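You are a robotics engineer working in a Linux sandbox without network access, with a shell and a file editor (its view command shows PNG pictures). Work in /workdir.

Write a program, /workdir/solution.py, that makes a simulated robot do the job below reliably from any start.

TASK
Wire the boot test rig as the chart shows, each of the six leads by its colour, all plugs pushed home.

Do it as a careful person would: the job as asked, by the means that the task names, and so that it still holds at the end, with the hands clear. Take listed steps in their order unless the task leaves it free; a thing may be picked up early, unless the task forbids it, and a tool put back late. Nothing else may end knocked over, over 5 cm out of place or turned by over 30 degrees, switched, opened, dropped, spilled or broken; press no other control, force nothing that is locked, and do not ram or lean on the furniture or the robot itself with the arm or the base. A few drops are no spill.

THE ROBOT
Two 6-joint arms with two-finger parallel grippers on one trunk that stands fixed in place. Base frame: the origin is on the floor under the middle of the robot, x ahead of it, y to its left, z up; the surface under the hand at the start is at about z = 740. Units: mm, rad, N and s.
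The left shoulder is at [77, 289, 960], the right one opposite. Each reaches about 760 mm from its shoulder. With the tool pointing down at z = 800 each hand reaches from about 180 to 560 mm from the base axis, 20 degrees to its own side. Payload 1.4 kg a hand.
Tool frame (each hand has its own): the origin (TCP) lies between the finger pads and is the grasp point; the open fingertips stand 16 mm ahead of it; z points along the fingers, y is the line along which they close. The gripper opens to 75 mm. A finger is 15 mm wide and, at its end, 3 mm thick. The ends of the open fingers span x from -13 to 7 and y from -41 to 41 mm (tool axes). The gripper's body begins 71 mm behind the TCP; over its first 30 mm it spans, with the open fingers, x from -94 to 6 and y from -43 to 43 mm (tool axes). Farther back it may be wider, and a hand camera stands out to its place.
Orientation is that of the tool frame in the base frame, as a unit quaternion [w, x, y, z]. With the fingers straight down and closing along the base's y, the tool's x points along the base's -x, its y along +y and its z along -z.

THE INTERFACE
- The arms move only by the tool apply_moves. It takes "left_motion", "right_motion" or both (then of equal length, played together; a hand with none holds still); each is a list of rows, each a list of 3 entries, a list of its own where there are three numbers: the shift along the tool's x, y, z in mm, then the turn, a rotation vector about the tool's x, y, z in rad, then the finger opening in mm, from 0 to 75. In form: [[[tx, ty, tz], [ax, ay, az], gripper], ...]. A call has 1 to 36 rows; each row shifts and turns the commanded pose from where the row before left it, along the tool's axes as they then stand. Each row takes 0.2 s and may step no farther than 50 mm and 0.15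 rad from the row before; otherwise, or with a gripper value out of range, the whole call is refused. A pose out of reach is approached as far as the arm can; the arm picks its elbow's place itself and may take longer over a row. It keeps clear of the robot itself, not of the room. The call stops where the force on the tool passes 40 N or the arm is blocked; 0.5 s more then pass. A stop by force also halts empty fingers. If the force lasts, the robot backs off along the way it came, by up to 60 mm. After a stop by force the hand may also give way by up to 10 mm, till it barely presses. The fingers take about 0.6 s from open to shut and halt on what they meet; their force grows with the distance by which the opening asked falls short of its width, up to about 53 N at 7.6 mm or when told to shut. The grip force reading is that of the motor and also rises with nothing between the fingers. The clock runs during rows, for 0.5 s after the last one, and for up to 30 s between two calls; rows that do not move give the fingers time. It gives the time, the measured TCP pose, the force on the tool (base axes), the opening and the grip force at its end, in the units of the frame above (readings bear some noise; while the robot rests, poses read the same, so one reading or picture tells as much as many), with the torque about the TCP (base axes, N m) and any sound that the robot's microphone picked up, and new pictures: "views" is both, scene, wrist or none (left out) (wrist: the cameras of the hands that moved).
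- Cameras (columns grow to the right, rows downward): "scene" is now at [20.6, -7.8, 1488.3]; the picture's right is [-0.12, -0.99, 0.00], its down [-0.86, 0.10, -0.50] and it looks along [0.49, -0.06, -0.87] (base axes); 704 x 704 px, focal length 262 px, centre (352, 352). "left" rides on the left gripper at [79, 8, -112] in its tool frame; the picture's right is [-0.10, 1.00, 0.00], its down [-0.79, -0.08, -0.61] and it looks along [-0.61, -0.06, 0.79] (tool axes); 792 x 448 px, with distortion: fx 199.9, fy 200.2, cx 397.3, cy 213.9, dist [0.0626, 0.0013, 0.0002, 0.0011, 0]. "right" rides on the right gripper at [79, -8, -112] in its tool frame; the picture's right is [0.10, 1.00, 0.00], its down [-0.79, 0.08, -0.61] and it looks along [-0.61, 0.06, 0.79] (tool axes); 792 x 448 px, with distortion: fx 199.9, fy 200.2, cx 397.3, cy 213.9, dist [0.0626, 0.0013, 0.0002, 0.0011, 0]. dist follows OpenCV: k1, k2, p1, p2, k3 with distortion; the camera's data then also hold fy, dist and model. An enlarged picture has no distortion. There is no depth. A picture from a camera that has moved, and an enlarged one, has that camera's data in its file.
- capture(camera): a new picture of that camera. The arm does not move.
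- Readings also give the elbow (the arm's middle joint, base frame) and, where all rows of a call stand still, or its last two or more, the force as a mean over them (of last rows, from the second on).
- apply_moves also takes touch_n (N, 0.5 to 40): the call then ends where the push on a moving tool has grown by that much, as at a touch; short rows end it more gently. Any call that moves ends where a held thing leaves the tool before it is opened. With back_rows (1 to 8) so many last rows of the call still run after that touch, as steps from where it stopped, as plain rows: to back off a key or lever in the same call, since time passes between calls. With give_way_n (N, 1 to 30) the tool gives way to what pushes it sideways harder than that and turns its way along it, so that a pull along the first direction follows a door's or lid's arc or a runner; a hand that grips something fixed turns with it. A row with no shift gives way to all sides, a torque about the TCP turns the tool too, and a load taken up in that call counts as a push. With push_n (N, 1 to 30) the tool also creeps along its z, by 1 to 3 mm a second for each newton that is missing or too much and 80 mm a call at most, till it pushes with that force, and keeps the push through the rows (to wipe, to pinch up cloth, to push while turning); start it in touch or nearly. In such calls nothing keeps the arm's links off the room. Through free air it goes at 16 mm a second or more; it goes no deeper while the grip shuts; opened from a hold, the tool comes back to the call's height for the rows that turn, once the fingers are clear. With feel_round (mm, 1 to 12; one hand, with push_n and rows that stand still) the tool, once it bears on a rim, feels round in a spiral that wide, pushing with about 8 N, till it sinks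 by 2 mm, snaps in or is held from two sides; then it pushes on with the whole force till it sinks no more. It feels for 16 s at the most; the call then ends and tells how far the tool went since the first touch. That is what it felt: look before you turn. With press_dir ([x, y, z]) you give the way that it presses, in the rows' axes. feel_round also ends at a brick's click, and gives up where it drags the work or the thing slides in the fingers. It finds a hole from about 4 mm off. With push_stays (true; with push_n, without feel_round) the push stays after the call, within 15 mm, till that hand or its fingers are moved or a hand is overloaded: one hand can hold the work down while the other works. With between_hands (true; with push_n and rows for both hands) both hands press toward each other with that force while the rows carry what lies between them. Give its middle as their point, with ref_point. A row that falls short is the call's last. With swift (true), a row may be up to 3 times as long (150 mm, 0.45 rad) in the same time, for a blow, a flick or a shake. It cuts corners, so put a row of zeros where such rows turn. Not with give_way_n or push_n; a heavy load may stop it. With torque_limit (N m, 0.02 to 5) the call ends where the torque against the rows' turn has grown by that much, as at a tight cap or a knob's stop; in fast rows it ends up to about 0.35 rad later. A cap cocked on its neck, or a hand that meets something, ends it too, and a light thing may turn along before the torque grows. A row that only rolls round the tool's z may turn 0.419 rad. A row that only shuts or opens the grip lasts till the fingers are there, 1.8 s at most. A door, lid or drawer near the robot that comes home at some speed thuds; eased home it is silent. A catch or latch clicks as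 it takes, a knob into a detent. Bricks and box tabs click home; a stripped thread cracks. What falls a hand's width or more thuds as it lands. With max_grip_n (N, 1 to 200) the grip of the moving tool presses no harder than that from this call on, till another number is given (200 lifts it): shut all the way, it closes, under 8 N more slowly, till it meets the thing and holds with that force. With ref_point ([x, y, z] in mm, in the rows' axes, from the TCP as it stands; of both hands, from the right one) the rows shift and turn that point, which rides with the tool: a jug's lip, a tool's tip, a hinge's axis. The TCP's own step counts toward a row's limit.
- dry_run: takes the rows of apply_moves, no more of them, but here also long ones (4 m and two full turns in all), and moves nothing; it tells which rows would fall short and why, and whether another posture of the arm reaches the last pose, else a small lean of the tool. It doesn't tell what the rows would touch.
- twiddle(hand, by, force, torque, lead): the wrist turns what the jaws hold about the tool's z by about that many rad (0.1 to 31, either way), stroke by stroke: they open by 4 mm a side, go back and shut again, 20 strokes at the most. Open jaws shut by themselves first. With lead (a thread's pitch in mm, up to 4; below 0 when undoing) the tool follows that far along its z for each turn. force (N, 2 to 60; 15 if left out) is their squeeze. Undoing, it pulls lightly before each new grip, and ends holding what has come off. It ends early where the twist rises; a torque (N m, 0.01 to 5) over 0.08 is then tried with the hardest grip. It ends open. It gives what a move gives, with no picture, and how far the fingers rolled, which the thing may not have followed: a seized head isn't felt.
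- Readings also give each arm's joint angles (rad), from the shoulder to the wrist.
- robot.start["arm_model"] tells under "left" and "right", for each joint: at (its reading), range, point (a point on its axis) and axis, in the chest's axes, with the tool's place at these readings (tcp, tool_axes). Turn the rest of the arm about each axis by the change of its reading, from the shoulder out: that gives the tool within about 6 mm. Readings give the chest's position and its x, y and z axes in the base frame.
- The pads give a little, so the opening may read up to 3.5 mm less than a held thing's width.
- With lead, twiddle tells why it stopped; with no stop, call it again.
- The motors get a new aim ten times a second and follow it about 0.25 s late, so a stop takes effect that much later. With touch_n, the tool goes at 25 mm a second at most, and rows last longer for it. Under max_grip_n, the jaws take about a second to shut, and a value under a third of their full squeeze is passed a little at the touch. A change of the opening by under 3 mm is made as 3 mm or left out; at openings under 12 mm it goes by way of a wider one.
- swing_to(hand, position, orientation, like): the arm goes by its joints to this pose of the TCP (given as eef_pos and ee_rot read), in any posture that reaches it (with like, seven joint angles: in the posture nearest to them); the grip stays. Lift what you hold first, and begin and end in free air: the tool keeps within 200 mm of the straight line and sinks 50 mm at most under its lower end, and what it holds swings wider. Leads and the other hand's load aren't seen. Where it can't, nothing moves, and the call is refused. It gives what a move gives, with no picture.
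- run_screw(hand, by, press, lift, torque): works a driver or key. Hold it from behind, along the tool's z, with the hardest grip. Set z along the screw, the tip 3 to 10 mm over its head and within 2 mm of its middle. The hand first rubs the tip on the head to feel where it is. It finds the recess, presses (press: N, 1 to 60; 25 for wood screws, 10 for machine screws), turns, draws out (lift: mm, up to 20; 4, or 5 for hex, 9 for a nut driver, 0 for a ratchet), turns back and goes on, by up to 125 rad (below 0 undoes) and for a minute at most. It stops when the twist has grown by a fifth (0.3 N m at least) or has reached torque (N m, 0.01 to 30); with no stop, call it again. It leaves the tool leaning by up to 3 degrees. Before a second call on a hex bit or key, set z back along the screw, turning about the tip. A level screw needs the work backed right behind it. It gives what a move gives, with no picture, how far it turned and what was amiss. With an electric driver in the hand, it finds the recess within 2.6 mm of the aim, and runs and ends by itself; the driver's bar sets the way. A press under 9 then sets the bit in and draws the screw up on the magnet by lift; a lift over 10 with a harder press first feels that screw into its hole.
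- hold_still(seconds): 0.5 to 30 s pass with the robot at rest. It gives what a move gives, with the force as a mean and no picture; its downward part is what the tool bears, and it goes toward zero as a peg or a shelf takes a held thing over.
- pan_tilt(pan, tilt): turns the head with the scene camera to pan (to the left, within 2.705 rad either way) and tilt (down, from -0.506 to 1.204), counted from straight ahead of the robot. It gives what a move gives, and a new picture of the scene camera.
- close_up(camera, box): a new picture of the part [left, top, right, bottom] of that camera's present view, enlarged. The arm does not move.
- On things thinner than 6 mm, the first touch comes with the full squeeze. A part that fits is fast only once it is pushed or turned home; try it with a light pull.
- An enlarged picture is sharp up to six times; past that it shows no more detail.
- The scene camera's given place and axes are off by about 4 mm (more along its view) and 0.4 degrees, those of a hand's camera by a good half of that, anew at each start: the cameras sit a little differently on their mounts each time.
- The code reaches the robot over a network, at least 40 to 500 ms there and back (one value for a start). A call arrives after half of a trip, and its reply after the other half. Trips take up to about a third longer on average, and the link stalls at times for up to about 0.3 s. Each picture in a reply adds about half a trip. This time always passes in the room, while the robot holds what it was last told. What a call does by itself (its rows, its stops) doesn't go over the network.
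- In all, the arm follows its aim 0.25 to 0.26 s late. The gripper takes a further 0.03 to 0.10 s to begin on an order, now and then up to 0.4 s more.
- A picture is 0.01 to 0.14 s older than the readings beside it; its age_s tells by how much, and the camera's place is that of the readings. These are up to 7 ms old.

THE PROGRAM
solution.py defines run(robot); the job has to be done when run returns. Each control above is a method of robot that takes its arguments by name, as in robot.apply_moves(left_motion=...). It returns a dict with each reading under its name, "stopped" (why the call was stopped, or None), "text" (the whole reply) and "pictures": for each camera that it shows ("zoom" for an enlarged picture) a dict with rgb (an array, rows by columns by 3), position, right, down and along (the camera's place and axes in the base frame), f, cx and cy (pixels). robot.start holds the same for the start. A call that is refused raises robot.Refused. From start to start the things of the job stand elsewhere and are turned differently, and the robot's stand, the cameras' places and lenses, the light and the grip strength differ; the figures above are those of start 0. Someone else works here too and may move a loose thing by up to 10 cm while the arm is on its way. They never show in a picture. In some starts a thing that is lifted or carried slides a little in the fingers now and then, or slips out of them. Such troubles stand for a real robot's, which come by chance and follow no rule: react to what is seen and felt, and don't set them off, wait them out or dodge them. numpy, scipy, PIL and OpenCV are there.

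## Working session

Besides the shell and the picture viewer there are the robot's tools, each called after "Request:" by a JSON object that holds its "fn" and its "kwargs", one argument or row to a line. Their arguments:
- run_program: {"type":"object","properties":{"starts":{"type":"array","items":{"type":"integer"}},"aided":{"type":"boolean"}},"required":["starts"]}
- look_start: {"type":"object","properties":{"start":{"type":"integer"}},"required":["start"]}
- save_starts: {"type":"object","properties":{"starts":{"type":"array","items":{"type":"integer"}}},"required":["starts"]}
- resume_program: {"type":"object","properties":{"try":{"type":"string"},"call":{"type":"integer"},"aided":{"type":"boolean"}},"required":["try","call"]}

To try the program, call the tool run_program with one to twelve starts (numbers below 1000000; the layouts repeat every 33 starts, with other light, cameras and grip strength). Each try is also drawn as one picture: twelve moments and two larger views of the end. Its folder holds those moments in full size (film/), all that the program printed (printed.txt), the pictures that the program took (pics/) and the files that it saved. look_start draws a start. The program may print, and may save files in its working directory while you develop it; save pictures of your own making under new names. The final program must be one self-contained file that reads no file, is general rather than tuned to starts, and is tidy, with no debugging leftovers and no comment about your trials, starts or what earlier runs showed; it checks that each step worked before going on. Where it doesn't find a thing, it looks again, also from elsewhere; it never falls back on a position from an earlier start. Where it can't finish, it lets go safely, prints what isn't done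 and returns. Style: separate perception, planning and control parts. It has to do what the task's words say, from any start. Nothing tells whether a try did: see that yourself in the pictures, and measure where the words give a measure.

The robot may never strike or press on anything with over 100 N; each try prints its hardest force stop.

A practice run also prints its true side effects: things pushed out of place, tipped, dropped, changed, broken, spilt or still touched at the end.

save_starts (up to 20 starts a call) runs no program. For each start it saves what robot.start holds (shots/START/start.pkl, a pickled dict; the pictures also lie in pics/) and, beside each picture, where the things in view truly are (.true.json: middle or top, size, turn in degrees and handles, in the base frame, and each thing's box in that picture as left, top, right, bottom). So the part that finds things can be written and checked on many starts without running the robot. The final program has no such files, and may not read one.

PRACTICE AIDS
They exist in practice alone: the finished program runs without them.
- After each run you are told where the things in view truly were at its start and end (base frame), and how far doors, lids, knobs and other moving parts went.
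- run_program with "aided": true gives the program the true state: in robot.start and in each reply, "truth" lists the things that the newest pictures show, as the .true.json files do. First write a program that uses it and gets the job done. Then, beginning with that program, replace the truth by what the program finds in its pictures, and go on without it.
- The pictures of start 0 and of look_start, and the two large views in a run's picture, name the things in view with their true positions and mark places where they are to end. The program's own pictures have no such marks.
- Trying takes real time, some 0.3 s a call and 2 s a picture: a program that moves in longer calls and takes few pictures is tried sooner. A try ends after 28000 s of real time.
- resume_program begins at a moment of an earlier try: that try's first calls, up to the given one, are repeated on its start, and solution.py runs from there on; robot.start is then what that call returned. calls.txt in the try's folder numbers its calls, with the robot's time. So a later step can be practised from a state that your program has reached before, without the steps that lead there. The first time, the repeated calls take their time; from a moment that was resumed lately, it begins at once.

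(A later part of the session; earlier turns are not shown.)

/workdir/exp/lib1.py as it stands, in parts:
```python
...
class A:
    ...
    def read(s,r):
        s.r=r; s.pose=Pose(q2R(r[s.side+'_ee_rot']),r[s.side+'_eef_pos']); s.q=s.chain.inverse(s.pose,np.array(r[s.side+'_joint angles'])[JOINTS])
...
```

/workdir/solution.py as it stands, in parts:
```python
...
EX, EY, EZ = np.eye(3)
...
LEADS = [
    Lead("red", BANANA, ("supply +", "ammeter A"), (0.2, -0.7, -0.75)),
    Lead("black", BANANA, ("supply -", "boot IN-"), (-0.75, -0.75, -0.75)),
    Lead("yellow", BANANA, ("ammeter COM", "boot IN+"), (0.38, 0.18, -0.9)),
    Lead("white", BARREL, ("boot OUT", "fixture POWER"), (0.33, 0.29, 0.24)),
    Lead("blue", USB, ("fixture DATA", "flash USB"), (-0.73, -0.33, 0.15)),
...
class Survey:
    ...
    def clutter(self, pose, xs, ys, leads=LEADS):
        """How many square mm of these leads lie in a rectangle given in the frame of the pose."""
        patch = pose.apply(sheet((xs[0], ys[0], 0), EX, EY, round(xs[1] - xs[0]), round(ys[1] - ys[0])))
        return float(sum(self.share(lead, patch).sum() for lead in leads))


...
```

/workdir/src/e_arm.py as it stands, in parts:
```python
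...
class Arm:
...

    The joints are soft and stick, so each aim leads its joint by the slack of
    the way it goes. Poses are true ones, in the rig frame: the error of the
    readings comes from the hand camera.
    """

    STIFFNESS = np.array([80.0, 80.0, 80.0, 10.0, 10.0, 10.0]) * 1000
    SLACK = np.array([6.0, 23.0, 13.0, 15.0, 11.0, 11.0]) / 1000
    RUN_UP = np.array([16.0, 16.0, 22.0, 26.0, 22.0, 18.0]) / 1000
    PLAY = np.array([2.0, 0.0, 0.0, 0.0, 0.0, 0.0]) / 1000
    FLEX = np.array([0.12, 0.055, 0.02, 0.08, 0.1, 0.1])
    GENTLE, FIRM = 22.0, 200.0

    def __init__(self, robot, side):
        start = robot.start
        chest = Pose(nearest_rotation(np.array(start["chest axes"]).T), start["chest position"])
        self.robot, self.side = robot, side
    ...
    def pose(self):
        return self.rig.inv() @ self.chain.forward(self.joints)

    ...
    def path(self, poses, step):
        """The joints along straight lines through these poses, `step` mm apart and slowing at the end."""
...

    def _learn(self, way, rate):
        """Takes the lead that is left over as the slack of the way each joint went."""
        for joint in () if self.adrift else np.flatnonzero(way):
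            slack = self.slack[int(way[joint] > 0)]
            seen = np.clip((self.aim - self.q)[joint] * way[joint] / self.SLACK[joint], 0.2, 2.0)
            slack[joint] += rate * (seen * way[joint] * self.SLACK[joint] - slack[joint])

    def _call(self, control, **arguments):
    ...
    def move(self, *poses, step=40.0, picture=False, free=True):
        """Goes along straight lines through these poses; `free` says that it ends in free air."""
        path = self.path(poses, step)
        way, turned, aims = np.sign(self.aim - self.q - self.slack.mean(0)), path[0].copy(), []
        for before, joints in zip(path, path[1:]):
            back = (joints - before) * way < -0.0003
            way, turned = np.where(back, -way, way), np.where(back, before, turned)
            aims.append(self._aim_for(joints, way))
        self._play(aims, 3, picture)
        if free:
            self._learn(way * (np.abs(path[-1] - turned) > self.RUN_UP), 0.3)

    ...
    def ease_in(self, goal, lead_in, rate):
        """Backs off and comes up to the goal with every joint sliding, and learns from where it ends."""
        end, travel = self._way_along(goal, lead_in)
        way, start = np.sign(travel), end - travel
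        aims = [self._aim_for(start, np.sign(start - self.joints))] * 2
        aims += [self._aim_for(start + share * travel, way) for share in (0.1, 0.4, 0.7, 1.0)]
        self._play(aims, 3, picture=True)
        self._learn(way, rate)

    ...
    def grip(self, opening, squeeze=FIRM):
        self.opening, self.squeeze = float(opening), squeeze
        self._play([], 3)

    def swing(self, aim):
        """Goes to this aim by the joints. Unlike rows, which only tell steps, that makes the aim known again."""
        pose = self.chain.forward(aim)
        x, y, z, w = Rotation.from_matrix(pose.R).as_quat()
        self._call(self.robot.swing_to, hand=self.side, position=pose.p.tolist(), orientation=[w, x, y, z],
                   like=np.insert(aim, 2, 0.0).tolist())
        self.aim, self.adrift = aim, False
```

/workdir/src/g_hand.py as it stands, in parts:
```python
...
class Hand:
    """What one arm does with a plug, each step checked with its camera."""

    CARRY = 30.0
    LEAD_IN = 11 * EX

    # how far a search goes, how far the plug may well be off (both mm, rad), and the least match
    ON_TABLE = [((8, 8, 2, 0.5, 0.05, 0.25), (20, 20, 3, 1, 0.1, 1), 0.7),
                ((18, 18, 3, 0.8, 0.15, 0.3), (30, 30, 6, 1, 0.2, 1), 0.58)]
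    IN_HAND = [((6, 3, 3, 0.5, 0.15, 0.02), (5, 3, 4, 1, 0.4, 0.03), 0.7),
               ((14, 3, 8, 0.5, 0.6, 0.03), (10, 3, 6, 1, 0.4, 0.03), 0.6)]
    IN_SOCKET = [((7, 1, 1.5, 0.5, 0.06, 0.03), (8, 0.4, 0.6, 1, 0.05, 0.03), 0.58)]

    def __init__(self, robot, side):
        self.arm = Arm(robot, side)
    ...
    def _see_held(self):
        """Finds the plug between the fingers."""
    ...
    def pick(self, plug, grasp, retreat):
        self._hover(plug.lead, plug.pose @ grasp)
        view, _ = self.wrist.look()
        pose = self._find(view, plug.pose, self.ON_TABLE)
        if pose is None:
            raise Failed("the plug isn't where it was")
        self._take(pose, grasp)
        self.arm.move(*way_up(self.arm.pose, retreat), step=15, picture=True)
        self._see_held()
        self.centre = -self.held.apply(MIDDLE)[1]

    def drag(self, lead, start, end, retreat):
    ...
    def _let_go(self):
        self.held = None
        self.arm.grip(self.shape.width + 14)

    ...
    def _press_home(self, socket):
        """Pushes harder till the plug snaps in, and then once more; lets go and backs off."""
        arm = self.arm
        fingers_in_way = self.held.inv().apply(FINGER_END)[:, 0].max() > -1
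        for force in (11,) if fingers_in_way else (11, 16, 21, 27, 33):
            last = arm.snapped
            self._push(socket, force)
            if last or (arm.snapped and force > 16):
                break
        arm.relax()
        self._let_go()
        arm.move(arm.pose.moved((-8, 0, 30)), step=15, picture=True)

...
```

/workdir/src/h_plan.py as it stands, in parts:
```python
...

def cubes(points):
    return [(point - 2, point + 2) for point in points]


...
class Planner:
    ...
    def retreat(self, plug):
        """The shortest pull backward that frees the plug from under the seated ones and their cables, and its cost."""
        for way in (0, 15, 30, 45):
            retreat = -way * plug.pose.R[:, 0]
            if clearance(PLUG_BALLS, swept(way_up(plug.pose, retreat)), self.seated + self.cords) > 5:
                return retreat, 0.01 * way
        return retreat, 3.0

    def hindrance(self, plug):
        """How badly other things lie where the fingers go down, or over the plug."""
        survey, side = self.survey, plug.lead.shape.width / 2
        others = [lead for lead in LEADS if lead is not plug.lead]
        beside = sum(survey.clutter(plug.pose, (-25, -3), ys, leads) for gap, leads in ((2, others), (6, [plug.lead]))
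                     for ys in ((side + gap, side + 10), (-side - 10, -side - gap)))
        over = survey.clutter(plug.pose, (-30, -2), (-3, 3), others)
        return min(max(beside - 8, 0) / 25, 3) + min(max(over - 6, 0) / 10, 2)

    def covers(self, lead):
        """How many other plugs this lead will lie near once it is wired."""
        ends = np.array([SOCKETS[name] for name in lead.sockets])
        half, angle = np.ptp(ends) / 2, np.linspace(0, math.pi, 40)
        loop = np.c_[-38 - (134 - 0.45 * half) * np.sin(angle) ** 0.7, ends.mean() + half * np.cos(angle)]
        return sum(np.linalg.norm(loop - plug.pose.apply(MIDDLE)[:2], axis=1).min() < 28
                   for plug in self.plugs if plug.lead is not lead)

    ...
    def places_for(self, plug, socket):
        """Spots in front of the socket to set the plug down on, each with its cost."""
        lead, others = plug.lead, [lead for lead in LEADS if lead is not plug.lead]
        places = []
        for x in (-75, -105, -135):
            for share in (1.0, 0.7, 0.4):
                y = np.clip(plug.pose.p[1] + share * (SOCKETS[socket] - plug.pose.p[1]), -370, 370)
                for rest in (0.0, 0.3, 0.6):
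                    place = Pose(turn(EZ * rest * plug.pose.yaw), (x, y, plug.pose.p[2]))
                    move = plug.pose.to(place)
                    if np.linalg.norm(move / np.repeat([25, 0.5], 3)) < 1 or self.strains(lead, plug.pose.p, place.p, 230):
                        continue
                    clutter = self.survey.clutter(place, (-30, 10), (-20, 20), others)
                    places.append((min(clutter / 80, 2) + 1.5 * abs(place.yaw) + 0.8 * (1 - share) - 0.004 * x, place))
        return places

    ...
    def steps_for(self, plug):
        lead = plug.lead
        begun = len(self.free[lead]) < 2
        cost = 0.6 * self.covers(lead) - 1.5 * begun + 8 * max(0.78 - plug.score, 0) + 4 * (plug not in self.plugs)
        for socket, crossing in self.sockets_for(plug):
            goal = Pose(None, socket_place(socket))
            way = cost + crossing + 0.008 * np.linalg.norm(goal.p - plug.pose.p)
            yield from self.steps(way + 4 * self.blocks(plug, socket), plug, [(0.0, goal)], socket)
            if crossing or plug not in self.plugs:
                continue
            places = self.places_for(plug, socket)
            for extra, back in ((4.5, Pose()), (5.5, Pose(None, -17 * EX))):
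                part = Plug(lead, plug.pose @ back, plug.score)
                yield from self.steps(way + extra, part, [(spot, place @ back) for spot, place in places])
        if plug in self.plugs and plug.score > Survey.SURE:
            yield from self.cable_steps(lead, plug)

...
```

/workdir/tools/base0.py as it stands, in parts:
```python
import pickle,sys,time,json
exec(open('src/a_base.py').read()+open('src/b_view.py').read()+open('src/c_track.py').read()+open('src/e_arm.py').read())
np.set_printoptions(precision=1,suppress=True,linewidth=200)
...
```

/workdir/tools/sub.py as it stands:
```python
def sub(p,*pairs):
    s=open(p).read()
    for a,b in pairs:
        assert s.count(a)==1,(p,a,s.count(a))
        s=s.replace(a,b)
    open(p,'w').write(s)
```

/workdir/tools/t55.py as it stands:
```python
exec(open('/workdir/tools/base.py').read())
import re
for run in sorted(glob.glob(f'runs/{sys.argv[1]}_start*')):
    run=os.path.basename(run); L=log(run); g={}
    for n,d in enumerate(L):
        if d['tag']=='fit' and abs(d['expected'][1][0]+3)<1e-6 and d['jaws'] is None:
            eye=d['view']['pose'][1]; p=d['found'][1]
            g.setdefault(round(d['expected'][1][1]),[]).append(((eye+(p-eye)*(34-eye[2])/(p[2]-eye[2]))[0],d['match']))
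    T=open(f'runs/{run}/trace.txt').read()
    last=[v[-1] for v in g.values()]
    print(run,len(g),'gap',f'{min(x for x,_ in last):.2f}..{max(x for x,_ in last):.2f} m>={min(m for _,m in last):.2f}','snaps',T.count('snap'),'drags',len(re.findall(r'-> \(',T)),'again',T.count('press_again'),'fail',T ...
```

```bash
cd /workdir && cat src/b_view.py src/c_track.py src/f_eyes.py
```

```text
# -------------------------------------------------------------- perception


class View:
    """A picture and the pose of its camera (x right, y down, z along)."""

    def __init__(self, picture, frame=None):
        self.rgb = picture["rgb"]
        axes = np.array([picture["right"], picture["down"], picture["along"]]).T
        self.reading = Pose(nearest_rotation(axes), picture["position"])
        self.pose = self.reading if frame is None else frame @ self.reading
        self.focal = np.array([picture["f"], picture.get("fy", picture["f"])])
        self.centre = np.array([picture["cx"], picture["cy"]]) - 0.5
        self.dist = np.array(picture.get("dist", np.zeros(5)), float)
        self.size = np.array(self.rgb.shape[1::-1])

    def _distort(self, xy):
        k1, k2, p1, p2, k3 = self.dist
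        x, y = xy[..., 0], xy[..., 1]
        r = np.minimum(x * x + y * y, 25.0)
        gain = 1 + r * (k1 + r * (k2 + r * k3))
        return np.stack([x * gain + 2 * p1 * x * y + p2 * (r + 2 * x * x),
                         y * gain + p1 * (r + 2 * y * y) + 2 * p2 * x * y], -1)

    def project(self, points, pose=None):
        pose = pose or self.pose
        local = (np.asarray(points, float) - pose.p) @ pose.R
        xy = local[..., :2] / np.maximum(local[..., 2:], 1e-3)
        return (self._distort(xy) if self.dist.any() else xy) * self.focal + self.centre

    def local_rays(self, pixels):
        seen = (np.asarray(pixels, float) - self.centre) / self.focal
        xy = seen
        for _ in range(12 if self.dist.any() else 0):
            xy = xy + 0.7 * (seen - self._distort(xy))
        return np.concatenate([xy, np.ones_like(xy[..., :1])], -1)

    def on_plane(self, pixels, axis, level):
        """Where the rays of these pixels meet the plane `axis` = level."""
        rays = self.local_rays(pixels) @ self.pose.R.T
        reach = (level - self.pose.p[axis]) / rays[..., axis]
        return self.pose.p + rays * reach[..., None]

    def shows(self, pixels, margin=1.0):
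        return ((pixels >= margin) & (pixels <= self.size - 1 - margin)).all(-1)

    def sample(self, points, image=None):
        """The colours at these points, and which of them are in the picture."""
        pixels = self.project(points)
        return lookup(self.rgb if image is None else image, pixels), self.shows(pixels)


def lookup(image, pixels):
    grid = np.clip(pixels, -1e4, 1e4).astype(np.float32)
    return cv2.remap(image.astype(np.float32, copy=False), grid[..., 0], grid[..., 1],
                     cv2.INTER_LINEAR, borderMode=cv2.BORDER_REPLICATE)


def blur(image, sigma):
    return cv2.GaussianBlur(image.astype(np.float32, copy=False), (0, 0), sigma)


def grey(rgb):
    return rgb.astype(np.float32, copy=False) @ np.float32([0.35, 0.45, 0.2])


def sheet(origin, down, right, rows, columns):
    """A grid of points that starts at the origin, with these steps."""
    i, j = np.mgrid[:rows, :columns]
    return np.array(origin, float) + i[..., None] * np.array(down) + j[..., None] * np.array(right)


def peak(score):
    """The column, the row (between pixels) and the value of the highest score."""
    row, column = np.unravel_index(np.argmax(score), score.shape)
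    place = np.array([column, row], float)
    if 0 < row < score.shape[0] - 1 and 0 < column < score.shape[1] - 1:
        near = score[row - 1:row + 2, column - 1:column + 2].astype(float)
        slope = np.array([near[1, 2] - near[1, 0], near[2, 1] - near[0, 1]]) / 2
        mixed = (near[2, 2] + near[0, 0] - near[0, 2] - near[2, 0]) / 4
        bend = np.array([[near[1, 2] + near[1, 0] - 2 * near[1, 1], mixed],
                         [mixed, near[2, 1] + near[0, 1] - 2 * near[1, 1]]])
        if np.linalg.det(bend) > 1e-12:
            place -= np.clip(np.linalg.solve(bend, slope), -1, 1)
    return place, float(score[row, column])


def fit_camera(view, points, pixels, start, slack, noise):
    """The camera pose that shows the points at these pixels.

    `slack` is how far (mm, rad) it may well be from `start`.
    """
    weight = 1 / np.repeat(slack, 3)

    def misfit(x):
        error = view.project(points, start.moved(x[:3], x[3:])) - pixels
        return np.r_[error.ravel() / noise, x * weight]

    x = least_squares(misfit, start.to(view.pose), loss="soft_l1", x_scale=1 / weight).x
    return start.moved(x[:3], x[3:])


def hues(rgb):
    log = np.log(rgb.astype(np.float32) + 20)
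    return np.dstack([log[..., 0] - log[..., 1], log[..., 2] - log[..., 1]])


def find_rig(view):
    """The rig's rough pose in the base frame, by the colours of its boxes."""
    step = 3.0
    template = np.full((67, 270, 3), (128, 134, 142), np.float32)
    for right, left, paint in BOXES:
        template[10:57, round((405 - left) / step):round((405 - right) / step)] = paint
    template = hues(blur(template, 1.0))
    best = (0.5, None)
    for yaw in np.radians(np.arange(-15, 15.1, 0.75)):
        frame = Pose(turn(EZ * yaw), (0, 0, TABLE_Z))
        grid = frame.apply(sheet((830, 720, BOX_HEIGHT), -step * EX, -step * EY, 185, 480))
        seen = hues(view.sample(grid)[0])
        (column, row), score = peak(cv2.matchTemplate(seen, template, cv2.TM_CCOEFF_NORMED))
        if score > best[0]:
            back = 830 - step * (row + 9.5)
            best = (score, Pose(frame.R, frame.apply((back - BOX_DEPTH, 720 - step * (column + 134.5), 0))))
    return best[1]


def find_disc(view, place, reach):
    """The middle of a socket's disc near this place, and how clearly it shows."""
    step = 0.4
    inner = round((SOCKET_RADIUS + 3) / step)
    half = inner + round(reach / step)
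    corner = place + (EY + EZ) * half * step
    patch, inside = view.sample(sheet(corner, -step * EZ, -step * EY, 2 * half + 1, 2 * half + 1))
    if not inside.all():
        return place, 0.0
    offset = np.hypot(*np.mgrid[-inner:inner + 1, -inner:inner + 1]) * step - SOCKET_RADIUS
    outside, within = (np.exp(-((offset - side) / 0.7) ** 2) for side in (1, -1))
    rim = (outside / outside.sum() - within / within.sum()).astype(np.float32)
    log = np.log(patch + 15)
    contrast = [cv2.matchTemplate(np.ascontiguousarray(log[..., c]), rim, cv2.TM_CCORR) for c in range(3)]
    (column, row), score = peak(np.maximum(np.max(contrast, 0), 0))
    return corner - step * ((column + inner) * EY + (row + inner) * EZ), score


def fit_rig(views, rough):
    """The rig's pose as the head camera reads it, from its sockets; or None."""
    start = rough.inv() @ views[0].reading
    camera = start
    for reach in (9.0, 3.0):
        places, rays = [], []
        for view in views:
            view.pose = camera
            for name in SOCKETS:
                found, score = find_disc(view, socket_place(name), reach)
                if score > 0.25:
                    places.append(socket_place(name))
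                    rays.append(found)
        if len({place[1] for place in places}) < 6:
            return None
        first = views[0]
        pixels = first.project(np.array(rays))
        camera = fit_camera(first, np.array(places), pixels, start, (15.0, 0.012), 0.5)
        error = np.linalg.norm(first.project(np.array(places), camera) - pixels, axis=1)
    for view in views:
        view.pose = camera
    return views[0].reading @ camera.inv() if np.median(error) < 1.5 else None


class RigMap:
    """The rig's faces as the head camera sees them; a hand camera finds its own pose by them."""

    STEP = 0.5
    PATCH = 9

    def __init__(self, views):
        step = self.STEP
        front = sheet((0, 390, BOX_HEIGHT), -step * EZ, -step * EY, round(BOX_HEIGHT / step) + 1, round(780 / step))
        top = sheet((BOX_DEPTH, 390, BOX_HEIGHT), -step * EX, -step * EY, round(BOX_DEPTH / step), round(780 / step))
        self.faces = self._paint(views, np.vstack([top, front]))
        self.rays = {}

    @staticmethod
    def _paint(views, grid):
        colours = np.zeros(grid.shape, np.float32)
        known = np.zeros(grid.shape[:2], bool)
        for view in views:
            seen, inside = view.sample(grid)
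            colours[inside] = seen[inside]
            known |= inside
        x, y, z = np.moveaxis(grid, -1, 0)
        flat = np.zeros_like(known)
        for right, left, _ in BOXES:
            flat |= (y > right + 3) & (y < left - 3)
        flat &= np.where(x > 0, (x > 3) & (x < BOX_DEPTH - 3), (z > 4) & (z < BOX_HEIGHT - 2.5))
        flat &= ~((x > 38) & (y > -200) & (y < -40))
        return np.dstack([grey(colours), flat & known])

    def _places(self, pose, rays):
        """Where the rays meet the rig's front or top."""
        rays = rays @ pose.R.T.astype(rays.dtype)
        front = -pose.p[0] / np.maximum(rays[..., 0], 1e-6)
        top = (BOX_HEIGHT - pose.p[2]) / np.minimum(rays[..., 2], -1e-6)
        on_front = pose.p[2] + front * rays[..., 2] < BOX_HEIGHT
        return pose.p + rays * np.where(on_front, front, top)[..., None], on_front

    def _render(self, view):
        """What the camera should show of the faces, and where that holds."""
        key = (*view.focal, *view.centre)
        if key not in self.rays:
            fine = np.stack(np.meshgrid(*[(np.arange(2 * n) - 0.5) / 2 for n in view.size]), -1)
            self.rays[key] = view.local_rays(fine).astype(np.float32)
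        places, on_front = self._places(view.pose, self.rays[key])
        rows = np.where(on_front, BOX_DEPTH + BOX_HEIGHT - places[..., 2], BOX_DEPTH - places[..., 0])
        fine = lookup(self.faces, np.dstack([390 - places[..., 1], rows]) / self.STEP)
        image = cv2.resize(fine, tuple(int(n) for n in view.size), interpolation=cv2.INTER_AREA)
        return image[..., 0], image[..., 1] > 0.99

    def _matches(self, view, hidden, reach):
        """Points of the rig, the pixels at which the picture shows them, and how many were sought."""
        half = self.PATCH
        drawn, valid = self._render(view)
        valid &= ~hidden
        drawn, seen = blur(drawn, 0.8), blur(grey(view.rgb), 0.6)
        inner = cv2.erode(valid.astype(np.uint8), np.ones((3, 3), np.uint8)).astype(np.float32)
        gx, gy = (cv2.Sobel(np.log(drawn + 15), cv2.CV_32F, *order) * inner for order in ((1, 0), (0, 1)))
        xx, yy, xy, cover = (cv2.blur(a, (2 * half + 1,) * 2) for a in (gx * gx, gy * gy, gx * gy, inner))
        texture = ((xx + yy) / 2 - np.hypot((xx - yy) / 2, xy)) * (cover > 0.35) * inner
        points, pixels, sought = [], [], 0
        while len(points) < 150 and texture.max() > 0.01:
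            row, column = np.unravel_index(np.argmax(texture), texture.shape)
            cv2.circle(texture, (int(column), int(row)), half + 1, 0, -1)
            if not view.shows(np.array([column, row]), half + 1):
                continue
            sought += 1
            top, left = max(row - half - reach, 0), max(column - half - reach, 0)
            window = seen[top:row + half + reach + 1, left:column + half + reach + 1]
            box = np.s_[row - half:row + half + 1, column - half:column + half + 1]
            score = cv2.matchTemplate(window, drawn[box], cv2.TM_CCOEFF_NORMED, mask=inner[box])
            place, best = peak(np.nan_to_num(score, posinf=0, neginf=0))
            if best > (0.7 if reach > 6 else 0.8):
                points.append((column, row))
                pixels.append(place + (left + half, top + half))
        return self._places(view.pose, view.local_rays(np.reshape(points, (-1, 2))))[0], np.array(pixels), sought

    @staticmethod
    def _consensus(view, points, pixels):
        """The matches that agree on one small move of the camera."""
        here = view.project(points)
        scale = np.repeat([10.0, 0.06], 3)
        slopes = np.stack([view.project(points, view.pose.moved(*np.split(0.01 * step, 2))) - here
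                           for step in np.diag(scale)], -1) / 0.01
        chance = np.random.default_rng(0)
        best = np.zeros(len(points), bool)
        for _ in range(100):
            agree = chance.choice(len(points), 3, replace=False)
            for _ in range(3):
                a, b = slopes[agree].reshape(-1, 6), (pixels - here)[agree].ravel()
                move = np.linalg.solve(a.T @ a + 0.5 * np.eye(6), a.T @ b)
                agree = np.linalg.norm(slopes @ move - (pixels - here), axis=1) < 2.0
            if agree.sum() > best.sum():
                best = agree
        return best

    def locate(self, view, hidden, sure=False):
        """Corrects the view's pose; False, with the pose unchanged, if the rig doesn't show."""
        start = view.pose
        for reach in (10, 3) if sure else (32, 6, 3):
            points, pixels, sought = self._matches(view, hidden, reach)
            agree = self._consensus(view, points, pixels) if len(points) >= 8 else []
            if np.sum(agree) < (8 if reach > 3 else np.clip(0.55 * sought, 15, 45)):
                view.pose = start
                return False
            view.pose = fit_camera(view, points[agree], pixels[agree], start, (8.0, 0.05), 0.3)
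        return True



def enlarge(robot, camera, view, points):
    """A new, enlarged picture of the part of this view that holds the points."""
    pixels = view.project(points)
    low, high = pixels.min(0), pixels.max(0)
    size = np.clip(high - low, [view.size[0] / 6, 40], view.size)
    low = np.clip((low + high - size) / 2, 0, view.size - size)
    box = [int(n) for n in (*low, *(low + size))]
    picture = robot.close_up(camera=camera, box=box)["pictures"]["zoom"]
    return View(picture, view.pose @ view.reading.inv())


class Head:
    """The head camera, which stays still once it has found the rig."""

    def __init__(self, robot):
        self.robot = robot
        self.view = self.rig = self.rig_map = None

    def find_rig(self):
        """Looks for the rig, from several angles if need be; False if it isn't seen."""
        for pan, tilt in ((0.0, 1.05), (0.3, 0.95), (-0.3, 0.95), (0.0, 0.8)):
            self.robot.pan_tilt(pan=pan, tilt=tilt)
            self.view = View(self.robot.capture(camera="scene")["pictures"]["scene"])
            rough = find_rig(self.view)
            if rough is None:
                continue
            self.view.pose = rough.inv() @ self.view.reading
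            views = [self.zoom(corners((-15, BOX_DEPTH), (y - 115, y + 115), (0, BOX_HEIGHT)))
                     for y in (-290, -97, 97, 290)]
            found = fit_rig(views, rough)
            if found is not None:
                self.view.pose = views[0].pose
                self.rig = Pose(turn(EZ * found.yaw), (*found.p[:2], TABLE_Z))
                self.rig_map = RigMap(views)
                return True
        return False

    def zoom(self, points):
        return enlarge(self.robot, "scene", self.view, points)

    def table_views(self):
        return [self.zoom(corners((TABLE_FRONT, 50), ys, (0,)))
                for ys in ((TABLE_RIGHT, 15), (-15, TABLE_LEFT))]


class Wrist:
    """The camera on a hand. Each look at the rig tells the arm where it truly is."""

    def __init__(self, arm):
        self.arm = arm
        self.mount = arm.reading.inv() @ View(arm.robot.start["pictures"][arm.side]).reading
        self.rig_map = self.located_at = None

    def _own_shadow(self, view):
        """The part of the picture that the gripper hides."""
        half = self.arm.width / 2
        outline = [(0, half + 5, 20), (10, half + 24, -45), (18, 48, -62), (45, 40, -105)]
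        outline += [(x, -y, z) for x, y, z in outline[::-1]]
        mask = np.zeros(view.rgb.shape[:2], np.uint8)
        cv2.fillPoly(mask, [view.project(outline, self.mount).astype(np.int32)], 1)
        return mask > 0

    def knows(self, joints):
        """Whether the last fix of the arm's place was made near this posture."""
        return self.located_at is not None and np.abs(joints - self.located_at).max() < 0.25

    def look(self):
        """The present view, and whether the rig shows in it."""
        arm = self.arm
        pictures = arm.reply.get("pictures") or {}
        if arm.side not in pictures:
            pictures = arm.robot.capture(camera=arm.side)["pictures"]
        view = View(pictures[arm.side])
        view.pose = arm.pose @ self.mount
        hidden = self._own_shadow(view)
        located = (self.knows(arm.joints) and self.rig_map.locate(view, hidden, sure=True)
                   or self.rig_map.locate(view, hidden))
        if located:
            arm.seen_at(view.pose @ self.mount.inv())
            self.located_at = arm.joints
        return view, located

    def zoom(self, view, points):
        return enlarge(self.arm.robot, self.arm.side, view, points)
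```

```bash
cd /workdir && cat src/d1_survey.py src/d2_fit.py; cat exp/dev.py exp/full.py; cat tools/sub.py; cat t55.py
```

```text
@dataclass(eq=False)
class Plug:
    """A plug that lies on the table."""
    lead: Lead
    pose: Pose
    score: float


def tint_over_table(log, known):
    """The log colours less those of the bare table nearby."""
    bare = known
    for reach, limit in ((25.0, 0.3), (12.0, 0.15), (8.0, 0.12), (6.0, 0.0)):
        weight = bare + 1e-3 * known + 1e-9
        table = blur(log * weight[..., None], reach) / blur(weight, reach)[..., None]
        tint = (log - table) * known[..., None]
        bare = known & ~ndimage.binary_dilation(np.abs(tint).max(-1) > limit, iterations=2)
    return tint


def colour_shares(tint):
    """For each lead, how much each pixel (log of colour over the table's) is of that lead."""
    light = tint.mean(-1)
    chroma = tint - light[..., None]
    strength = np.linalg.norm(chroma, axis=-1)
    plain = np.clip((0.3 - strength) / 0.12, 0, 1)
    shares = {}
    for lead in LEADS:
        own = np.float32(lead.tint)
        size = np.linalg.norm(own - own.mean())
        if size > 0.3:
            along = chroma @ (own - own.mean()) / size
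            pure = np.clip((along / (strength + 1e-3) - 0.72) / 0.15, 0, 1)
            shares[lead] = pure * np.clip((along / size - 0.2) / 0.5, 0, 1)
        elif own.mean() > 0:
            shares[lead] = plain * np.clip((light - 0.05) / 0.12, 0, 1)
        else:
            shares[lead] = plain * np.clip((-light - 0.42) / 0.22, 0, 1)
    return shares


class Survey:
    """The table in front of the rig as seen from above, a pixel to the mm."""

    LEVEL = 6.0
    SURE = 0.72
    CORNER = np.array([50.0, TABLE_LEFT + 10, LEVEL])

    def __init__(self, views, taken=()):
        grid = sheet(self.CORNER, -EX, -EY, round(60 - TABLE_FRONT), round(TABLE_LEFT - TABLE_RIGHT + 20))
        x, y = grid[..., 0], grid[..., 1]
        rgb, known = np.zeros(grid.shape, np.float32), np.zeros(x.shape, bool)
        for view in views:
            colours, inside = view.sample(grid)
            rgb[inside] = colours[inside]
            known |= inside
        known &= (x > TABLE_FRONT + 2) & (y > TABLE_RIGHT + 5) & (y < TABLE_LEFT - 5)
        known &= (x < -7) | (np.abs(y) > 392 + np.maximum(x, 0) * 0.6)
        tint = tint_over_table(np.log(blur(rgb, 0.6) + 8), known)
        self.shares = colour_shares(tint)
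        boots = np.reshape([socket_place(socket) - 30 * EX for socket in taken], (-1, 3))
        self.seated = views[0].on_plane(views[0].project(boots), 2, self.LEVEL)
        self.open = np.ones(x.shape, np.float32)
        for boot in self.seated:
            cv2.circle(self.open, np.round(self.pixels(boot)).astype(int).tolist(), 12, 0, -1)
        self.plugs = [plug for lead in LEADS for plug in self._find(lead)]
        self.shares[BLACK] *= tint.mean(-1) < -0.8
        self.cords = [self._trace(views[0], socket) for socket in taken]

    def pixels(self, points):
        return (self.CORNER - points)[..., 1::-1]

    def share(self, lead, points):
        return lookup(self.shares[lead], self.pixels(points))

    @staticmethod
    def _template(shape):
        """Weights, round the middle of the body, that are above zero where the lead's colour should be."""
        x, y = np.mgrid[40:-41:-1, 40:-41:-1]
        y, half, side = np.abs(y), shape.BODY / 2, shape.width / 2
        body = (np.abs(x) < half) & (y < side)
        tail = (x <= -half) & (x > -half - shape.BOOT - 8) & (y < 2.5)
        around = (np.abs(x) < half + 7) & (y < side + 4) & ~body & ((y > 3.5) | (x > 0))
        ahead = (x > half + shape.pin) & (x < half + shape.pin + 10) & (y < 3.5)
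        parts = ((body, 0.8), (tail, 0.2), (around, -0.8), (ahead, -0.15))
        return sum(part * weight / part.sum() for part, weight in parts).astype(np.float32)

    def _cable_side(self, lead, pose):
        """From 1 where the cable leaves the back of the plug to -1 where it leaves the front."""
        along, bend = np.arange(0, 50, 2.0), np.linspace(-1, 1, 15)[:, None, None]
        aside = bend * along ** 2 / 70 + np.array([-3, 0, 3])[:, None]
        ends = []
        for way in (-1, 1):
            points = MIDDLE + way * (along + 24 - np.abs(aside) / 3)[..., None] * EX + aside[..., None] * EY
            ends.append(self.share(lead, pose.apply(points).reshape(-1, len(along), 3)).mean(1).max())
        return ends[0] - ends[1]

    def _find(self, lead):
        """The plugs of this lead, by the thick places of its colour."""
        shape, share = lead.shape, np.pad(self.shares[lead] * self.open, 50)
        template = self._template(shape)
        angles = np.arange(0, 360, 4.0)
        turned = [cv2.warpAffine(template, cv2.getRotationMatrix2D((40, 40), angle, 1), (81, 81)) for angle in angles]
        thick, plugs = blur(share, 4.0), []
        while thick.max() > 0.42 and len(plugs) < 10:
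            row, column = np.unravel_index(np.argmax(thick), thick.shape)
            cv2.circle(thick, (int(column), int(row)), 12, 0, -1)
            window = share[row - 50:row + 51, column - 50:column + 51]
            peaks = [peak(cv2.matchTemplate(window, weights, cv2.TM_CCORR)) for weights in turned]
            scores = np.array([score for _, score in peaks])
            first = np.argmax(scores)
            for best in (first, np.argmax(scores * (np.cos(np.radians(angles - angles[first])) < -0.9))):
                (across, down), score = peaks[best]
                middle = self.CORNER - (row + down - 60, column + across - 60, self.LEVEL - shape.height / 2)
                pose = Pose(turn(EZ * math.radians(angles[best])), middle) @ Pose(None, -MIDDLE)
                plugs.append(Plug(lead, pose, score + 0.2 * self._cable_side(lead, pose)))
        found = []
        for plug in sorted(plugs, key=lambda plug: -plug.score):
            offsets = [np.abs((other.pose.inv() @ plug.pose).apply(MIDDLE) - MIDDLE) for other in found]
            by_socket = (np.linalg.norm(self.seated - plug.pose.p, axis=1) < 18).any()
            if plug.score > (self.SURE if by_socket else 0.5) and all(x > 30 or y > 11 for x, y, _ in offsets):
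                found.append(plug)
        return found[:3]

    def _trace(self, view, socket):
        """Points along the cable that stands out, above the table, behind the plug in this socket."""
        step = 4.0
        headings, bends = np.meshgrid(np.radians(np.arange(-70, 71, 4)), np.linspace(-0.015, 0.015, 7))
        angles = headings.reshape(-1, 1) + bends.reshape(-1, 1) * np.arange(15) * step
        steps = step * np.dstack([-np.cos(angles), np.sin(angles), np.full_like(angles, -0.15)])
        arcs = socket_place(socket) - (Shape.BODY + Shape.BOOT) * EX + steps.cumsum(1)
        seen = self.share(LEAD_OF[socket], view.on_plane(view.project(arcs), 2, self.LEVEL))
        return arcs[np.argmax(seen.mean(1) - 0.05 * np.abs(angles[:, 0]))]

    def cable_of(self, lead):
        """Free stretches of this lead's cable, each told as a plug with its middle there."""
        share = self.shares[lead]
        down, across = np.gradient(blur(share, 1.2))
        slant = blur(down * down - across * across, 5) + 2j * blur(down * across, 5)
        straight = np.abs(slant) > 0.75 * blur(down * down + across * across, 5)
        ridge, stretches = blur(share, 1.2) * straight * (blur(share, 4.0) < 0.5), []
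        while ridge.max() > 0.4 and len(stretches) < 30:
            row, column = np.unravel_index(np.argmax(ridge), ridge.shape)
            cv2.circle(ridge, (int(column), int(row)), 18, 0, -1)
            middle = self.CORNER - (row, column, self.LEVEL - lead.shape.height / 2)
            pose = Pose(turn(EZ * np.angle(-slant[row, column]) / 2), middle) @ Pose(None, -MIDDLE)
            stretches.append(Plug(lead, pose, 0.0))
        return stretches

    def clutter(self, pose, xs, ys, leads=LEADS):
        """How many square mm of these leads lie in a rectangle given in the frame of the pose."""
        patch = pose.apply(sheet((xs[0], ys[0], 0), EX, EY, round(xs[1] - xs[0]), round(ys[1] - ys[0])))
        return float(sum(self.share(lead, patch).sum() for lead in leads))


class EdgeFit:
    """Fits a plug's shape to the edges in an enlarged picture.

    Moves of the plug are a shift and a turn about the middle of its body, along its own axes.
    `jaws` is the pose and the opening of a hand that holds the plug.
    """

    def __init__(self, view, shape, jaws=None):
        self.view, self.shape, self.jaws = view, shape, jaws
        self.log = np.log(view.rgb.astype(np.float32) + 20)

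    def _moved(self, pose, move):
        rotation = turn(move[3:])
        return pose @ Pose(rotation, move[:3] + MIDDLE - rotation @ MIDDLE)

    def _pieces(self, pose, samples):
        """Short pieces of the edges in sight: their points, and their normals in the picture."""
        eye, shape = pose.inv().apply(self.view.pose.p), self.shape
        pieces = []
        for start, end in np.vstack([part.edges_from(eye) for part in shape.parts]):
            length = np.linalg.norm(end - start)
            count = round(length / 2.6)
            shares = (np.arange(count)[:, None] + np.linspace(0.15, 0.85, samples)) / max(count, 1)
            pieces += list(start + shares[..., None] * (end - start))
        pieces = np.array(pieces)
        hidden = np.any([part.hides(pieces.reshape(-1, 3), eye) for part in (*shape.parts, shape.cord)], 0)
        if self.jaws:
            hand, opening = self.jaws
            in_hand = hand.inv() @ pose
            x, y, _ = in_hand.apply(pieces.reshape(-1, 3)).T
            hidden |= (np.abs(y - in_hand.apply(MIDDLE)[1]) > opening / 2 - 0.6) & (x > -17) & (x < 4)
        pieces = pieces[~hidden.reshape(-1, samples).any(1)]
        pixels = self.view.project(pose.apply(pieces))
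        return pieces, unit(pixels[:, -1] - pixels[:, 0])[:, ::-1] * (1, -1)

    def _scores(self, image, pose, moves, reach):
        """How well the edges match after each of these moves."""
        pieces, normals = self._pieces(pose, 2)
        points = (pieces - MIDDLE).reshape(-1, 3) @ turn(moves[:, 3:]).transpose(0, 2, 1)
        pixels = self.view.project(pose.apply(points + moves[:, None, :3] + MIDDLE))
        side = np.repeat(normals, 2, 0) * reach
        step = lookup(image, pixels + side) - lookup(image, pixels - side)
        step = np.linalg.norm(step[:, ::2] + step[:, 1::2], axis=-1) / 2
        return (step / (step + 0.15)).mean(1)

    def search(self, pose, spread, count):
        """The best matches for moves of about this spread, by ever narrower random draws."""
        chance, spread = np.random.default_rng(1), np.array(spread, float)
        scale = self.view.focal[0] / np.linalg.norm(self.view.pose.p - pose.p)
        moves = chance.uniform(-1, 1, (count, 6)) * spread
        jitter = np.minimum(spread / 3, np.repeat([1.2, 0.06], 3))
        for width, kept in ((0.8, 40), (0.5, 20), (0.3, 10), (0.2, 4)):
            scores = self._scores(blur(self.log, 0.7 * width * scale), pose, moves, width * scale)
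            moves = moves[np.argsort(-scores)[:kept]]
            if kept > 4:
                children = np.repeat(moves, 1200 // kept, 0)
                moves = np.vstack([moves, children + chance.normal(size=children.shape) * jitter * width])
        return [self._moved(pose, move) for move in moves]

    def measure(self, image, pose, reach):
        """The pieces, their normals, how far off the nearest edge lies and how clear it is."""
        pieces, normals = self._pieces(pose, 7)
        offsets = np.arange(-reach - 1.5, reach + 1.6, 0.5)
        pixels = self.view.project(pose.apply(pieces))
        across = pixels[:, :, None] + offsets[:, None] * normals[:, None, None]
        profile = lookup(image, across.reshape(-1, len(offsets), 2)).reshape(len(pieces), 7, -1, 3).mean(1)
        step = np.linalg.norm(profile[:, 4:] - profile[:, :-4], axis=-1)
        left, centre, right = step[:, :-2], step[:, 1:-1], step[:, 2:]
        offsets = offsets[3:-3]
        clear = centre / (centre + 0.08) * (centre >= left) * (centre > right) * (centre > 0.025)
        best = np.arange(len(pieces)), np.argmax(clear * np.exp(-(offsets / reach) ** 2), 1)
        between = (right - left)[best] / np.maximum(2 * centre - left - right, 1e-6)[best] / 4
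        return pieces, normals, offsets[best[1]] + np.clip(between, -0.25, 0.25), clear[best]

    def refine(self, pose, expected, spread):
        """The pose that fits the edges best, and the share of the edges that it explains."""
        image, steps = blur(self.log, 0.8), np.repeat([0.01, 0.001], 3)
        for reach in (5, 4, 3, 2.5, 2, 2):
            pieces, normals, off, clear = self.measure(image, pose, reach)
            points = pieces[:, 3]
            here = self.view.project(pose.apply(points))
            slopes = np.array([((self.view.project(self._moved(pose, move).apply(points)) - here) * normals).sum(1)
                               for move in np.diag(steps)]).T / steps
            apart = expected.inv() @ pose
            prior = np.r_[apart.apply(MIDDLE) - MIDDLE, turn_of(apart.R)]
            move = np.zeros(6)
            for _ in range(4):
                weight = clear / (1 + ((off - slopes @ move) / (0.35 * reach)) ** 2)
                normal = slopes.T @ (slopes * weight[:, None]) + np.diag(1 / np.square(spread))
                move = np.linalg.solve(normal, slopes.T @ (weight * off) - prior / np.square(spread))
            pose = self._moved(pose, move)
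        return pose, float(np.mean((np.abs(off - slopes @ move) < 1.2) * np.minimum(2 * clear, 1)))

    def find(self, expected, reach, spread):
        """The plug's pose within `reach` of the expected one, and its match (0 to 1)."""
        starts = self.search(expected, reach, 4000 if reach[1] < 10 else 20000)
        fits = [self.refine(pose, expected, spread) for pose in (expected, *starts)]
        return max(fits, key=lambda fit: fit[1] - 0.01 * np.linalg.norm(fit[0].p - expected.p))

    def lead_at(self, pose, surroundings):
        """The lead whose colour the plug has, seen against these pixels of the room."""
        body = self.view.sample(pose.apply(sheet((-36, -2, 2), 4 * EX, 2 * EY, 7, 3)))[0]
        own, room = (np.log(np.median(colours.reshape(-1, 3), 0) + 8) for colours in (body, surroundings))
        differences = own - room - np.array([lead.tint for lead in LEADS])
        return LEADS[np.argmin(6 * differences.var(1) + differences.mean(1) ** 2)]

import pickle, functools
np.set_printoptions(precision=2,suppress=True,linewidth=200)
LOG=[]; OUT=open('trace.txt','w')
def say(*a): print(*a,file=OUT,flush=True)
def pp(P): return (P.R,P.p)
def keep(tag,**kw): LOG.append(dict(kw,tag=tag))
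def keepview(tag,v,**kw):
    d=dict(vars(v),pose=pp(v.pose),reading=pp(v.reading)); d['rgb']=cv2.imencode('.jpg',v.rgb,[cv2.IMWRITE_JPEG_QUALITY,97,cv2.IMWRITE_JPEG_SAMPLING_FACTOR,cv2.IMWRITE_JPEG_SAMPLING_FACTOR_444])[1]
    keep(tag,view=d,**kw)
def dump(): pickle.dump(LOG,open('log.pkl','wb'))
def hook(cls,name):
    def deco(f):
        old=getattr(cls,name); setattr(cls,name,lambda self,*a,**k:f(old,self,*a,**k))
    return deco
SH={BANANA:'banana',BARREL:'barrel',JACK:'jack',USB:'usb'}
@hook(Wrist,'look')
def _(old,w,*A,**K):
    a=w.arm; before=a.pose; v,ok=old(w,*A,**K); d=before.to(a.pose)
    say(f'    look#{len(LOG)} t={a.reply["time_s"]} ok={ok} p={a.pose.p} corr={d[:3]} {np.degrees(d[3:])} w={a.width}')
    keepview('look',v,ok=ok,side=a.side,tool=pp(a.pose),width=a.width,mount=pp(w.mount),q=a.q,aim=a.aim,joints=a.joints,slack=a.slack.copy()); return v,ok
@hook(EdgeFit,'find')
def _(old,e,expected,*A,**K):
    r=old(e,expected,*A,**K); d=expected.inv()@r[0]
    say(f'    fit#{len(LOG)} {SH[e.shape]} m={r[1]:.2f} p={r[0].p} d={d.p} {np.degrees(turn_of(d.R))}')
    keepview('fit',e.view,shape=SH[e.shape],expected=pp(expected),found=pp(r[0]),match=r[1],args=A,jaws=e.jaws and (pp(e.jaws[0]),e.jaws[1])); return r
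@hook(Head,'find_rig')
def _(old,h):
    r=old(h)
    if r: keepview('scene',h.view,rig=pp(h.rig),faces=h.rig_map.faces)
    return r
@hook(Survey,'__init__')
def _(old,s,views,*A,**K):
    n=len(LOG)
    for v in views: keepview('table',v)
    old(s,views,*A,**K); say(f'survey#{n}',' '.join(f'{p.lead.name[:3]}({p.pose.p[0]:.0f},{p.pose.p[1]:.0f},{math.degrees(p.pose.yaw):.0f};{p.score:.2f})' for p in s.plugs))
@hook(Arm,'push')
def _(old,a,goal,lead_in,point,force,*A,**K):
    try: old(a,goal,lead_in,point,force,*A,**K)
    finally:
        d=goal.to(a.pose); say(f'    push {force} tip={a.pose.apply(point)} rot={np.degrees(d[3:])} f={a.reply[a.side+"_wrist_force"]}')
@hook(Arm,'_read')
def _(old,a,r):
    old(a,r); h=[l for l in r['text'].splitlines() if l.startswith('heard')]
    if h or r['stopped']: say('    !!',a.side,r['time_s'],h,r['stopped'])
@hook(Arm,'ease_in')
def _(old,a,goal,*A,**K):
    r=old(a,goal,*A,**K); keep('ease',goal=pp(goal),side=a.side); a.goal=goal; return r
@hook(Hand,'_enter')
def _(old,h,socket,*A,**K):
    look=h.wrist.look
    def spy(*A,**K):
        r=look(*A,**K); say('      tip err',h._tip()-socket,np.degrees(h.arm.goal.to(h.arm.pose)[3:])); return r
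    h.wrist.look=spy
    try: return old(h,socket,*A,**K)
    finally: del h.wrist.look
import traceback
@hook(Job,'carry_out')
def _(old,j,s):
    say(f'== {s.plug.lead.name} at {s.plug.pose.p[:2]} yaw {math.degrees(s.plug.pose.yaw):.0f} sc {s.plug.score:.2f} {s.hand.arm.side} cost {s.cost:.2f} tilt {math.degrees(math.acos(-s.grasp.R[2,2])):.0f} back {s.grasp.R[0,0]>0} ->',s.socket or (s.goal.p,round(math.degrees(s.goal.yaw))))
    old(j,s)
@hook(Job,'attempt')
def _(old,j,hand,action,*A):
    if action.__name__ in('press_again','overlook'): say('==',action.__name__,A[1:] or A)
    def f(*A):
        try: return action(*A)
        except Exception as e: say('  FAILED',repr(e),'' if isinstance(e,(Failed,Halted)) else traceback.format_exc()); raise
    return old(j,hand,f,*A)
@hook(Job,'inspect')
def _(old,j): say('== inspect'); dump(); return old(j)
@hook(Hand,'_shut_at')
def _(old,h,goal,*A):
    old(h,goal,*A); say('    shut',(h.arm.pose.p-goal.p),h.arm.width,h.arm.reply[h.arm.side+'_wrist_force'])
_run=run
def run(robot):
    try: _run(robot)
    finally: dump()
def sub(p,*pairs):
    s=open(p).read()
    for a,b in pairs:
        assert s.count(a)==1,(p,a,s.count(a))
        s=s.replace(a,b)
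    open(p,'w').write(s)cat: t55.py: No such file or directory
```

```bash
cd /workdir && mkdir -p old/src_021 && cp src/*.py old/src_021/ && ls . tools && cat > /tmp/e1.py <<'EOF'
import sys; sys.path.insert(0,'tools')
from sub import sub
sub('src/e_arm.py',
('''    def _learn(self, way, rate):
        """Takes the lead that is left over as the slack of the way each joint went."""
        for joint in () if self.adrift else np.flatnonzero(way):
            slack = self.slack[int(way[joint] > 0)]
            seen = np.clip((self.aim - self.q)[joint] * way[joint] / self.SLACK[joint], 0.2, 2.0)
            slack[joint] += rate * (seen * way[joint] * self.SLACK[joint] - slack[joint])
''','''    def _learn(self, way, rate, room):
        """Takes the lead that is left over as the slack of the way each joint went, within `room` of the usual."""
        seen = np.clip(self.aim - self.q, way * self.SLACK - room, way * self.SLACK + room)
        for joint in () if self.adrift else np.flatnonzero(way):
            slack = self.slack[int(way[joint] > 0)]
            slack[joint] += rate * (seen[joint] - slack[joint])
'''),
('''            self._learn(way * (np.abs(path[-1] - turned) > self.RUN_UP), 0.3)''',
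 '''            self._learn(way * (np.abs(path[-1] - turned) > self.RUN_UP), 0.3, self.FREE_ROOM)'''),
('''        self._learn(way, rate)''','''        self._learn(way, rate, self.LOADED_ROOM)'''),
('''    RUN_UP = np.array''','''    FREE_ROOM, LOADED_ROOM = 0.9 * SLACK, np.maximum(SLACK, 0.025)
    RUN_UP = np.array'''),
('''    def swing(self, aim):''','''    def release(self, opening):
        """Opens the fingers, and forgets the part of the slack that was a cable's pull."""
        usual = np.array([-self.SLACK, self.SLACK])
        self.slack = np.clip(self.slack, usual - self.FREE_ROOM, usual + self.FREE_ROOM)
        self.grip(opening)

    def swing(self, aim):'''))
sub('src/g_hand.py',
('''        self.arm.grip(self.shape.width + 14)''','''        self.arm.release(self.shape.width + 14)'''),
('''            if last or (arm.snapped and force > 16):''','''            if (last and force > 11) or (arm.snapped and force > 16):'''),
('''        self._see_held()
        self.arm.snapped = False
        if anew:''','''        self._see_held()
        self.arm.snapped = not anew and pose.p[0] > -self.CATCH
        if anew:'''),
('''    LEAD_IN = 11 * EX
''','''    LEAD_IN = 11 * EX
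    CATCH = 1.2  # a plug that stands out by less than this has snapped in already
'''))
sub('src/h_plan.py',
('''        """The shortest pull backward that frees the plug from under the seated ones and their cables, and its cost."""
        for way in (0, 15, 30, 45):
''','''        """The shortest pull backward that frees the plug from under other plugs and cables, and its cost."""
        shape, side = plug.lead.shape, plug.lead.shape.width / 2
        by_pin = sum(self.survey.clutter(plug.pose, (-6, shape.pin + 8), ys, others_than(plug.lead))
                     for ys in ((side, side + 5), (-side - 5, -side)))
        for way in (30, 45) if by_pin > 12 else (0, 15, 30, 45):
'''),
('''        survey, side = self.survey, plug.lead.shape.width / 2
        others = [lead for lead in LEADS if lead is not plug.lead]
''','''        survey, side, others = self.survey, plug.lead.shape.width / 2, others_than(plug.lead)
'''),
('''        over = survey.clutter(plug.pose, (-30, -2), (-3, 3), others)
        return min(max(beside - 8, 0) / 25, 3) + min(max(over - 6, 0) / 10, 2)
''','''        over = survey.clutter(plug.pose, (-27, -5), (-3, 3), others)
        return np.clip((beside - 8) / 25, 0, 3) + 8 * np.clip((over - 2) / 6, 0, 1)
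'''),
('''        lead, others = plug.lead, [lead for lead in LEADS if lead is not plug.lead]
''','''        lead, others = plug.lead, others_than(plug.lead)
'''),
('''def cubes(points):''','''def others_than(lead):
    return [other for other in LEADS if other is not lead]


def cubes(points):'''),
('0.6 * self.covers(lead)','1.0 * self.covers(lead)'))
EOF
python3 /tmp/e1.py && ./mk.sh full && python3 -c "import ast;ast.parse(open('solution.py').read())"; cat tools/t54.py tools/t55.py tools/t27.py 2>/dev/null | head -120
```

```text
.:
exp
mk.sh
old
pics
runs
shots
solution.py
src
start0
tools
view

tools:
a1.py
a2.py
base.py
base0.py
cat.py
conv.py
layouts.pkl
mont.py
rect.py
show.py
sub.py
t1.py
t10.py
t11.py
t12.py
t13.py
t14.py
t15.py
t16.py
t17.py
t18.py
t19.py
t2.py
t20.py
t21.py
t22.py
t23.py
t24.py
t25.py
t26.py
t27.py
t28.py
t29.py
t3.py
t30.py
t31.py
t32.py
t33.py
t34.py
t35.py
t36.py
t37.py
t38.py
t39.py
t4.py
t40.py
t5.py
t50.py
t51.py
t52.py
t53.py
t54.py
t55.py
t56.py
t57.py
t58.py
t59.py
t6.py
t60.py
t7.py
t8.py
t9.py
exec(open('tools/base.py').read())
import re
def states(run):
    """survey index -> taken, by the trace"""
    taken=set(); out={}; cur=None
    for l in open(f'runs/{run}/trace.txt'):
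        m=re.match(r'survey#(\d+)',l)
        if m:
            if cur: taken.add(cur); cur=None
            out[int(m[1])]=set(taken)
        m=re.match(r'== \w+ at .*-> (\w+ \S+)$',l.strip())
        if m and m[1] in SOCKETS: cur=m[1]
        if l.startswith('  FAILED'): cur=None
    return out
def desc(P,p):
    b=next(filter(P.feasible,sorted(P.steps_for(p),key=lambda x:x.cost)),None)
    return f'{p.lead.name[:3]}({p.pose.p[0]:.0f},{p.pose.p[1]:.0f})'+('-' if b is None else b.hand.arm.side[0]+('' if b.socket else 'P' if b.plug.score else 'C')+f'{b.cost:.1f}'+(f'r{np.linalg.norm(b.retreat):.0f}' if b.retreat.any() else ''))
if __name__=='__main__':
  ims=[]
  for a in sys.argv[1:]:
    run,n=a.split(':'); n=int(n); L=log(run); taken=states(run)[n]; vs=[mkview(d) for d in L[n:n+2]]; S=Survey(vs,taken)
    im=np.clip(topview(vs)*1.3,0,255).astype(np.uint8)
    for c in S.cords:
        for p in S.pixels(vs[0].on_plane(vs[0].project(c),2,6)): cv2.circle(im,np.round(p).astype(int).tolist(),1,(255,0,255),-1)
    t=time.time(); P=Planner(mkhands(int(run.split('start')[1]),Pose(*L[0]['rig'])),S,taken,[]); st=P.next_step(); t=time.time()-t
    print(a,f'{t:.1f}s',st and (st.socket,round(st.cost,1)),' '.join(desc(P,p) for p in P.plugs)); ims.append(im[:300,50:920])
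  save(tile(ims,2))
exec(open('/workdir/tools/base.py').read())
import re
for run in sorted(glob.glob(f'runs/{sys.argv[1]}_start*')):
    run=os.path.basename(run); L=log(run); g={}
    for n,d in enumerate(L):
        if d['tag']=='fit' and abs(d['expected'][1][0]+3)<1e-6 and d['jaws'] is None:
            eye=d['view']['pose'][1]; p=d['found'][1]
            g.setdefault(round(d['expected'][1][1]),[]).append(((eye+(p-eye)*(34-eye[2])/(p[2]-eye[2]))[0],d['match']))
    T=open(f'runs/{run}/trace.txt').read()
    last=[v[-1] for v in g.values()]
    print(run,len(g),'gap',f'{min(x for x,_ in last):.2f}..{max(x for x,_ in last):.2f} m>={min(m for _,m in last):.2f}','snaps',T.count('snap'),'drags',len(re.findall(r'-> \(',T)),'again',T.count('press_again'),'fail',T.count('FAILED'),'blocked',T.count('blocked'),'lost',T.count('ok=False'),'ease',sum(d['tag']=='ease' for d in L),'other',set(re.findall(r"heard: (\w+)",T))-{'snap'})
exec(open('tools/base.py').read())
def desc(P,p):
    b=next(filter(P.feasible,sorted(P.steps_for(p),key=lambda x:x.cost)),None)
    return f'{p.lead.name[:3]}:{P.hindrance(p):.1f}'+('-' if b is None else b.hand.arm.side[0]+('' if b.socket else 'P' if b.plug.score else 'C')+f'{b.cost:.1f}')
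if __name__=='__main__':
  for s in S12:
    L=log(f'014_start{s}'); F=Pose(*L[0]['rig']); S=Survey([mkview(d) for d in L if d['tag']=='table']); hands=mkhands(s,F)
    t=time.time(); P=Planner(hands,S,set(),[]); st=P.next_step(); t=time.time()-t
    print(s,f'{t:.1f}',st.socket,' '.join(desc(P,p) for p in P.plugs))
  print(hands[0].arm.q,hands[1].arm.q)
```

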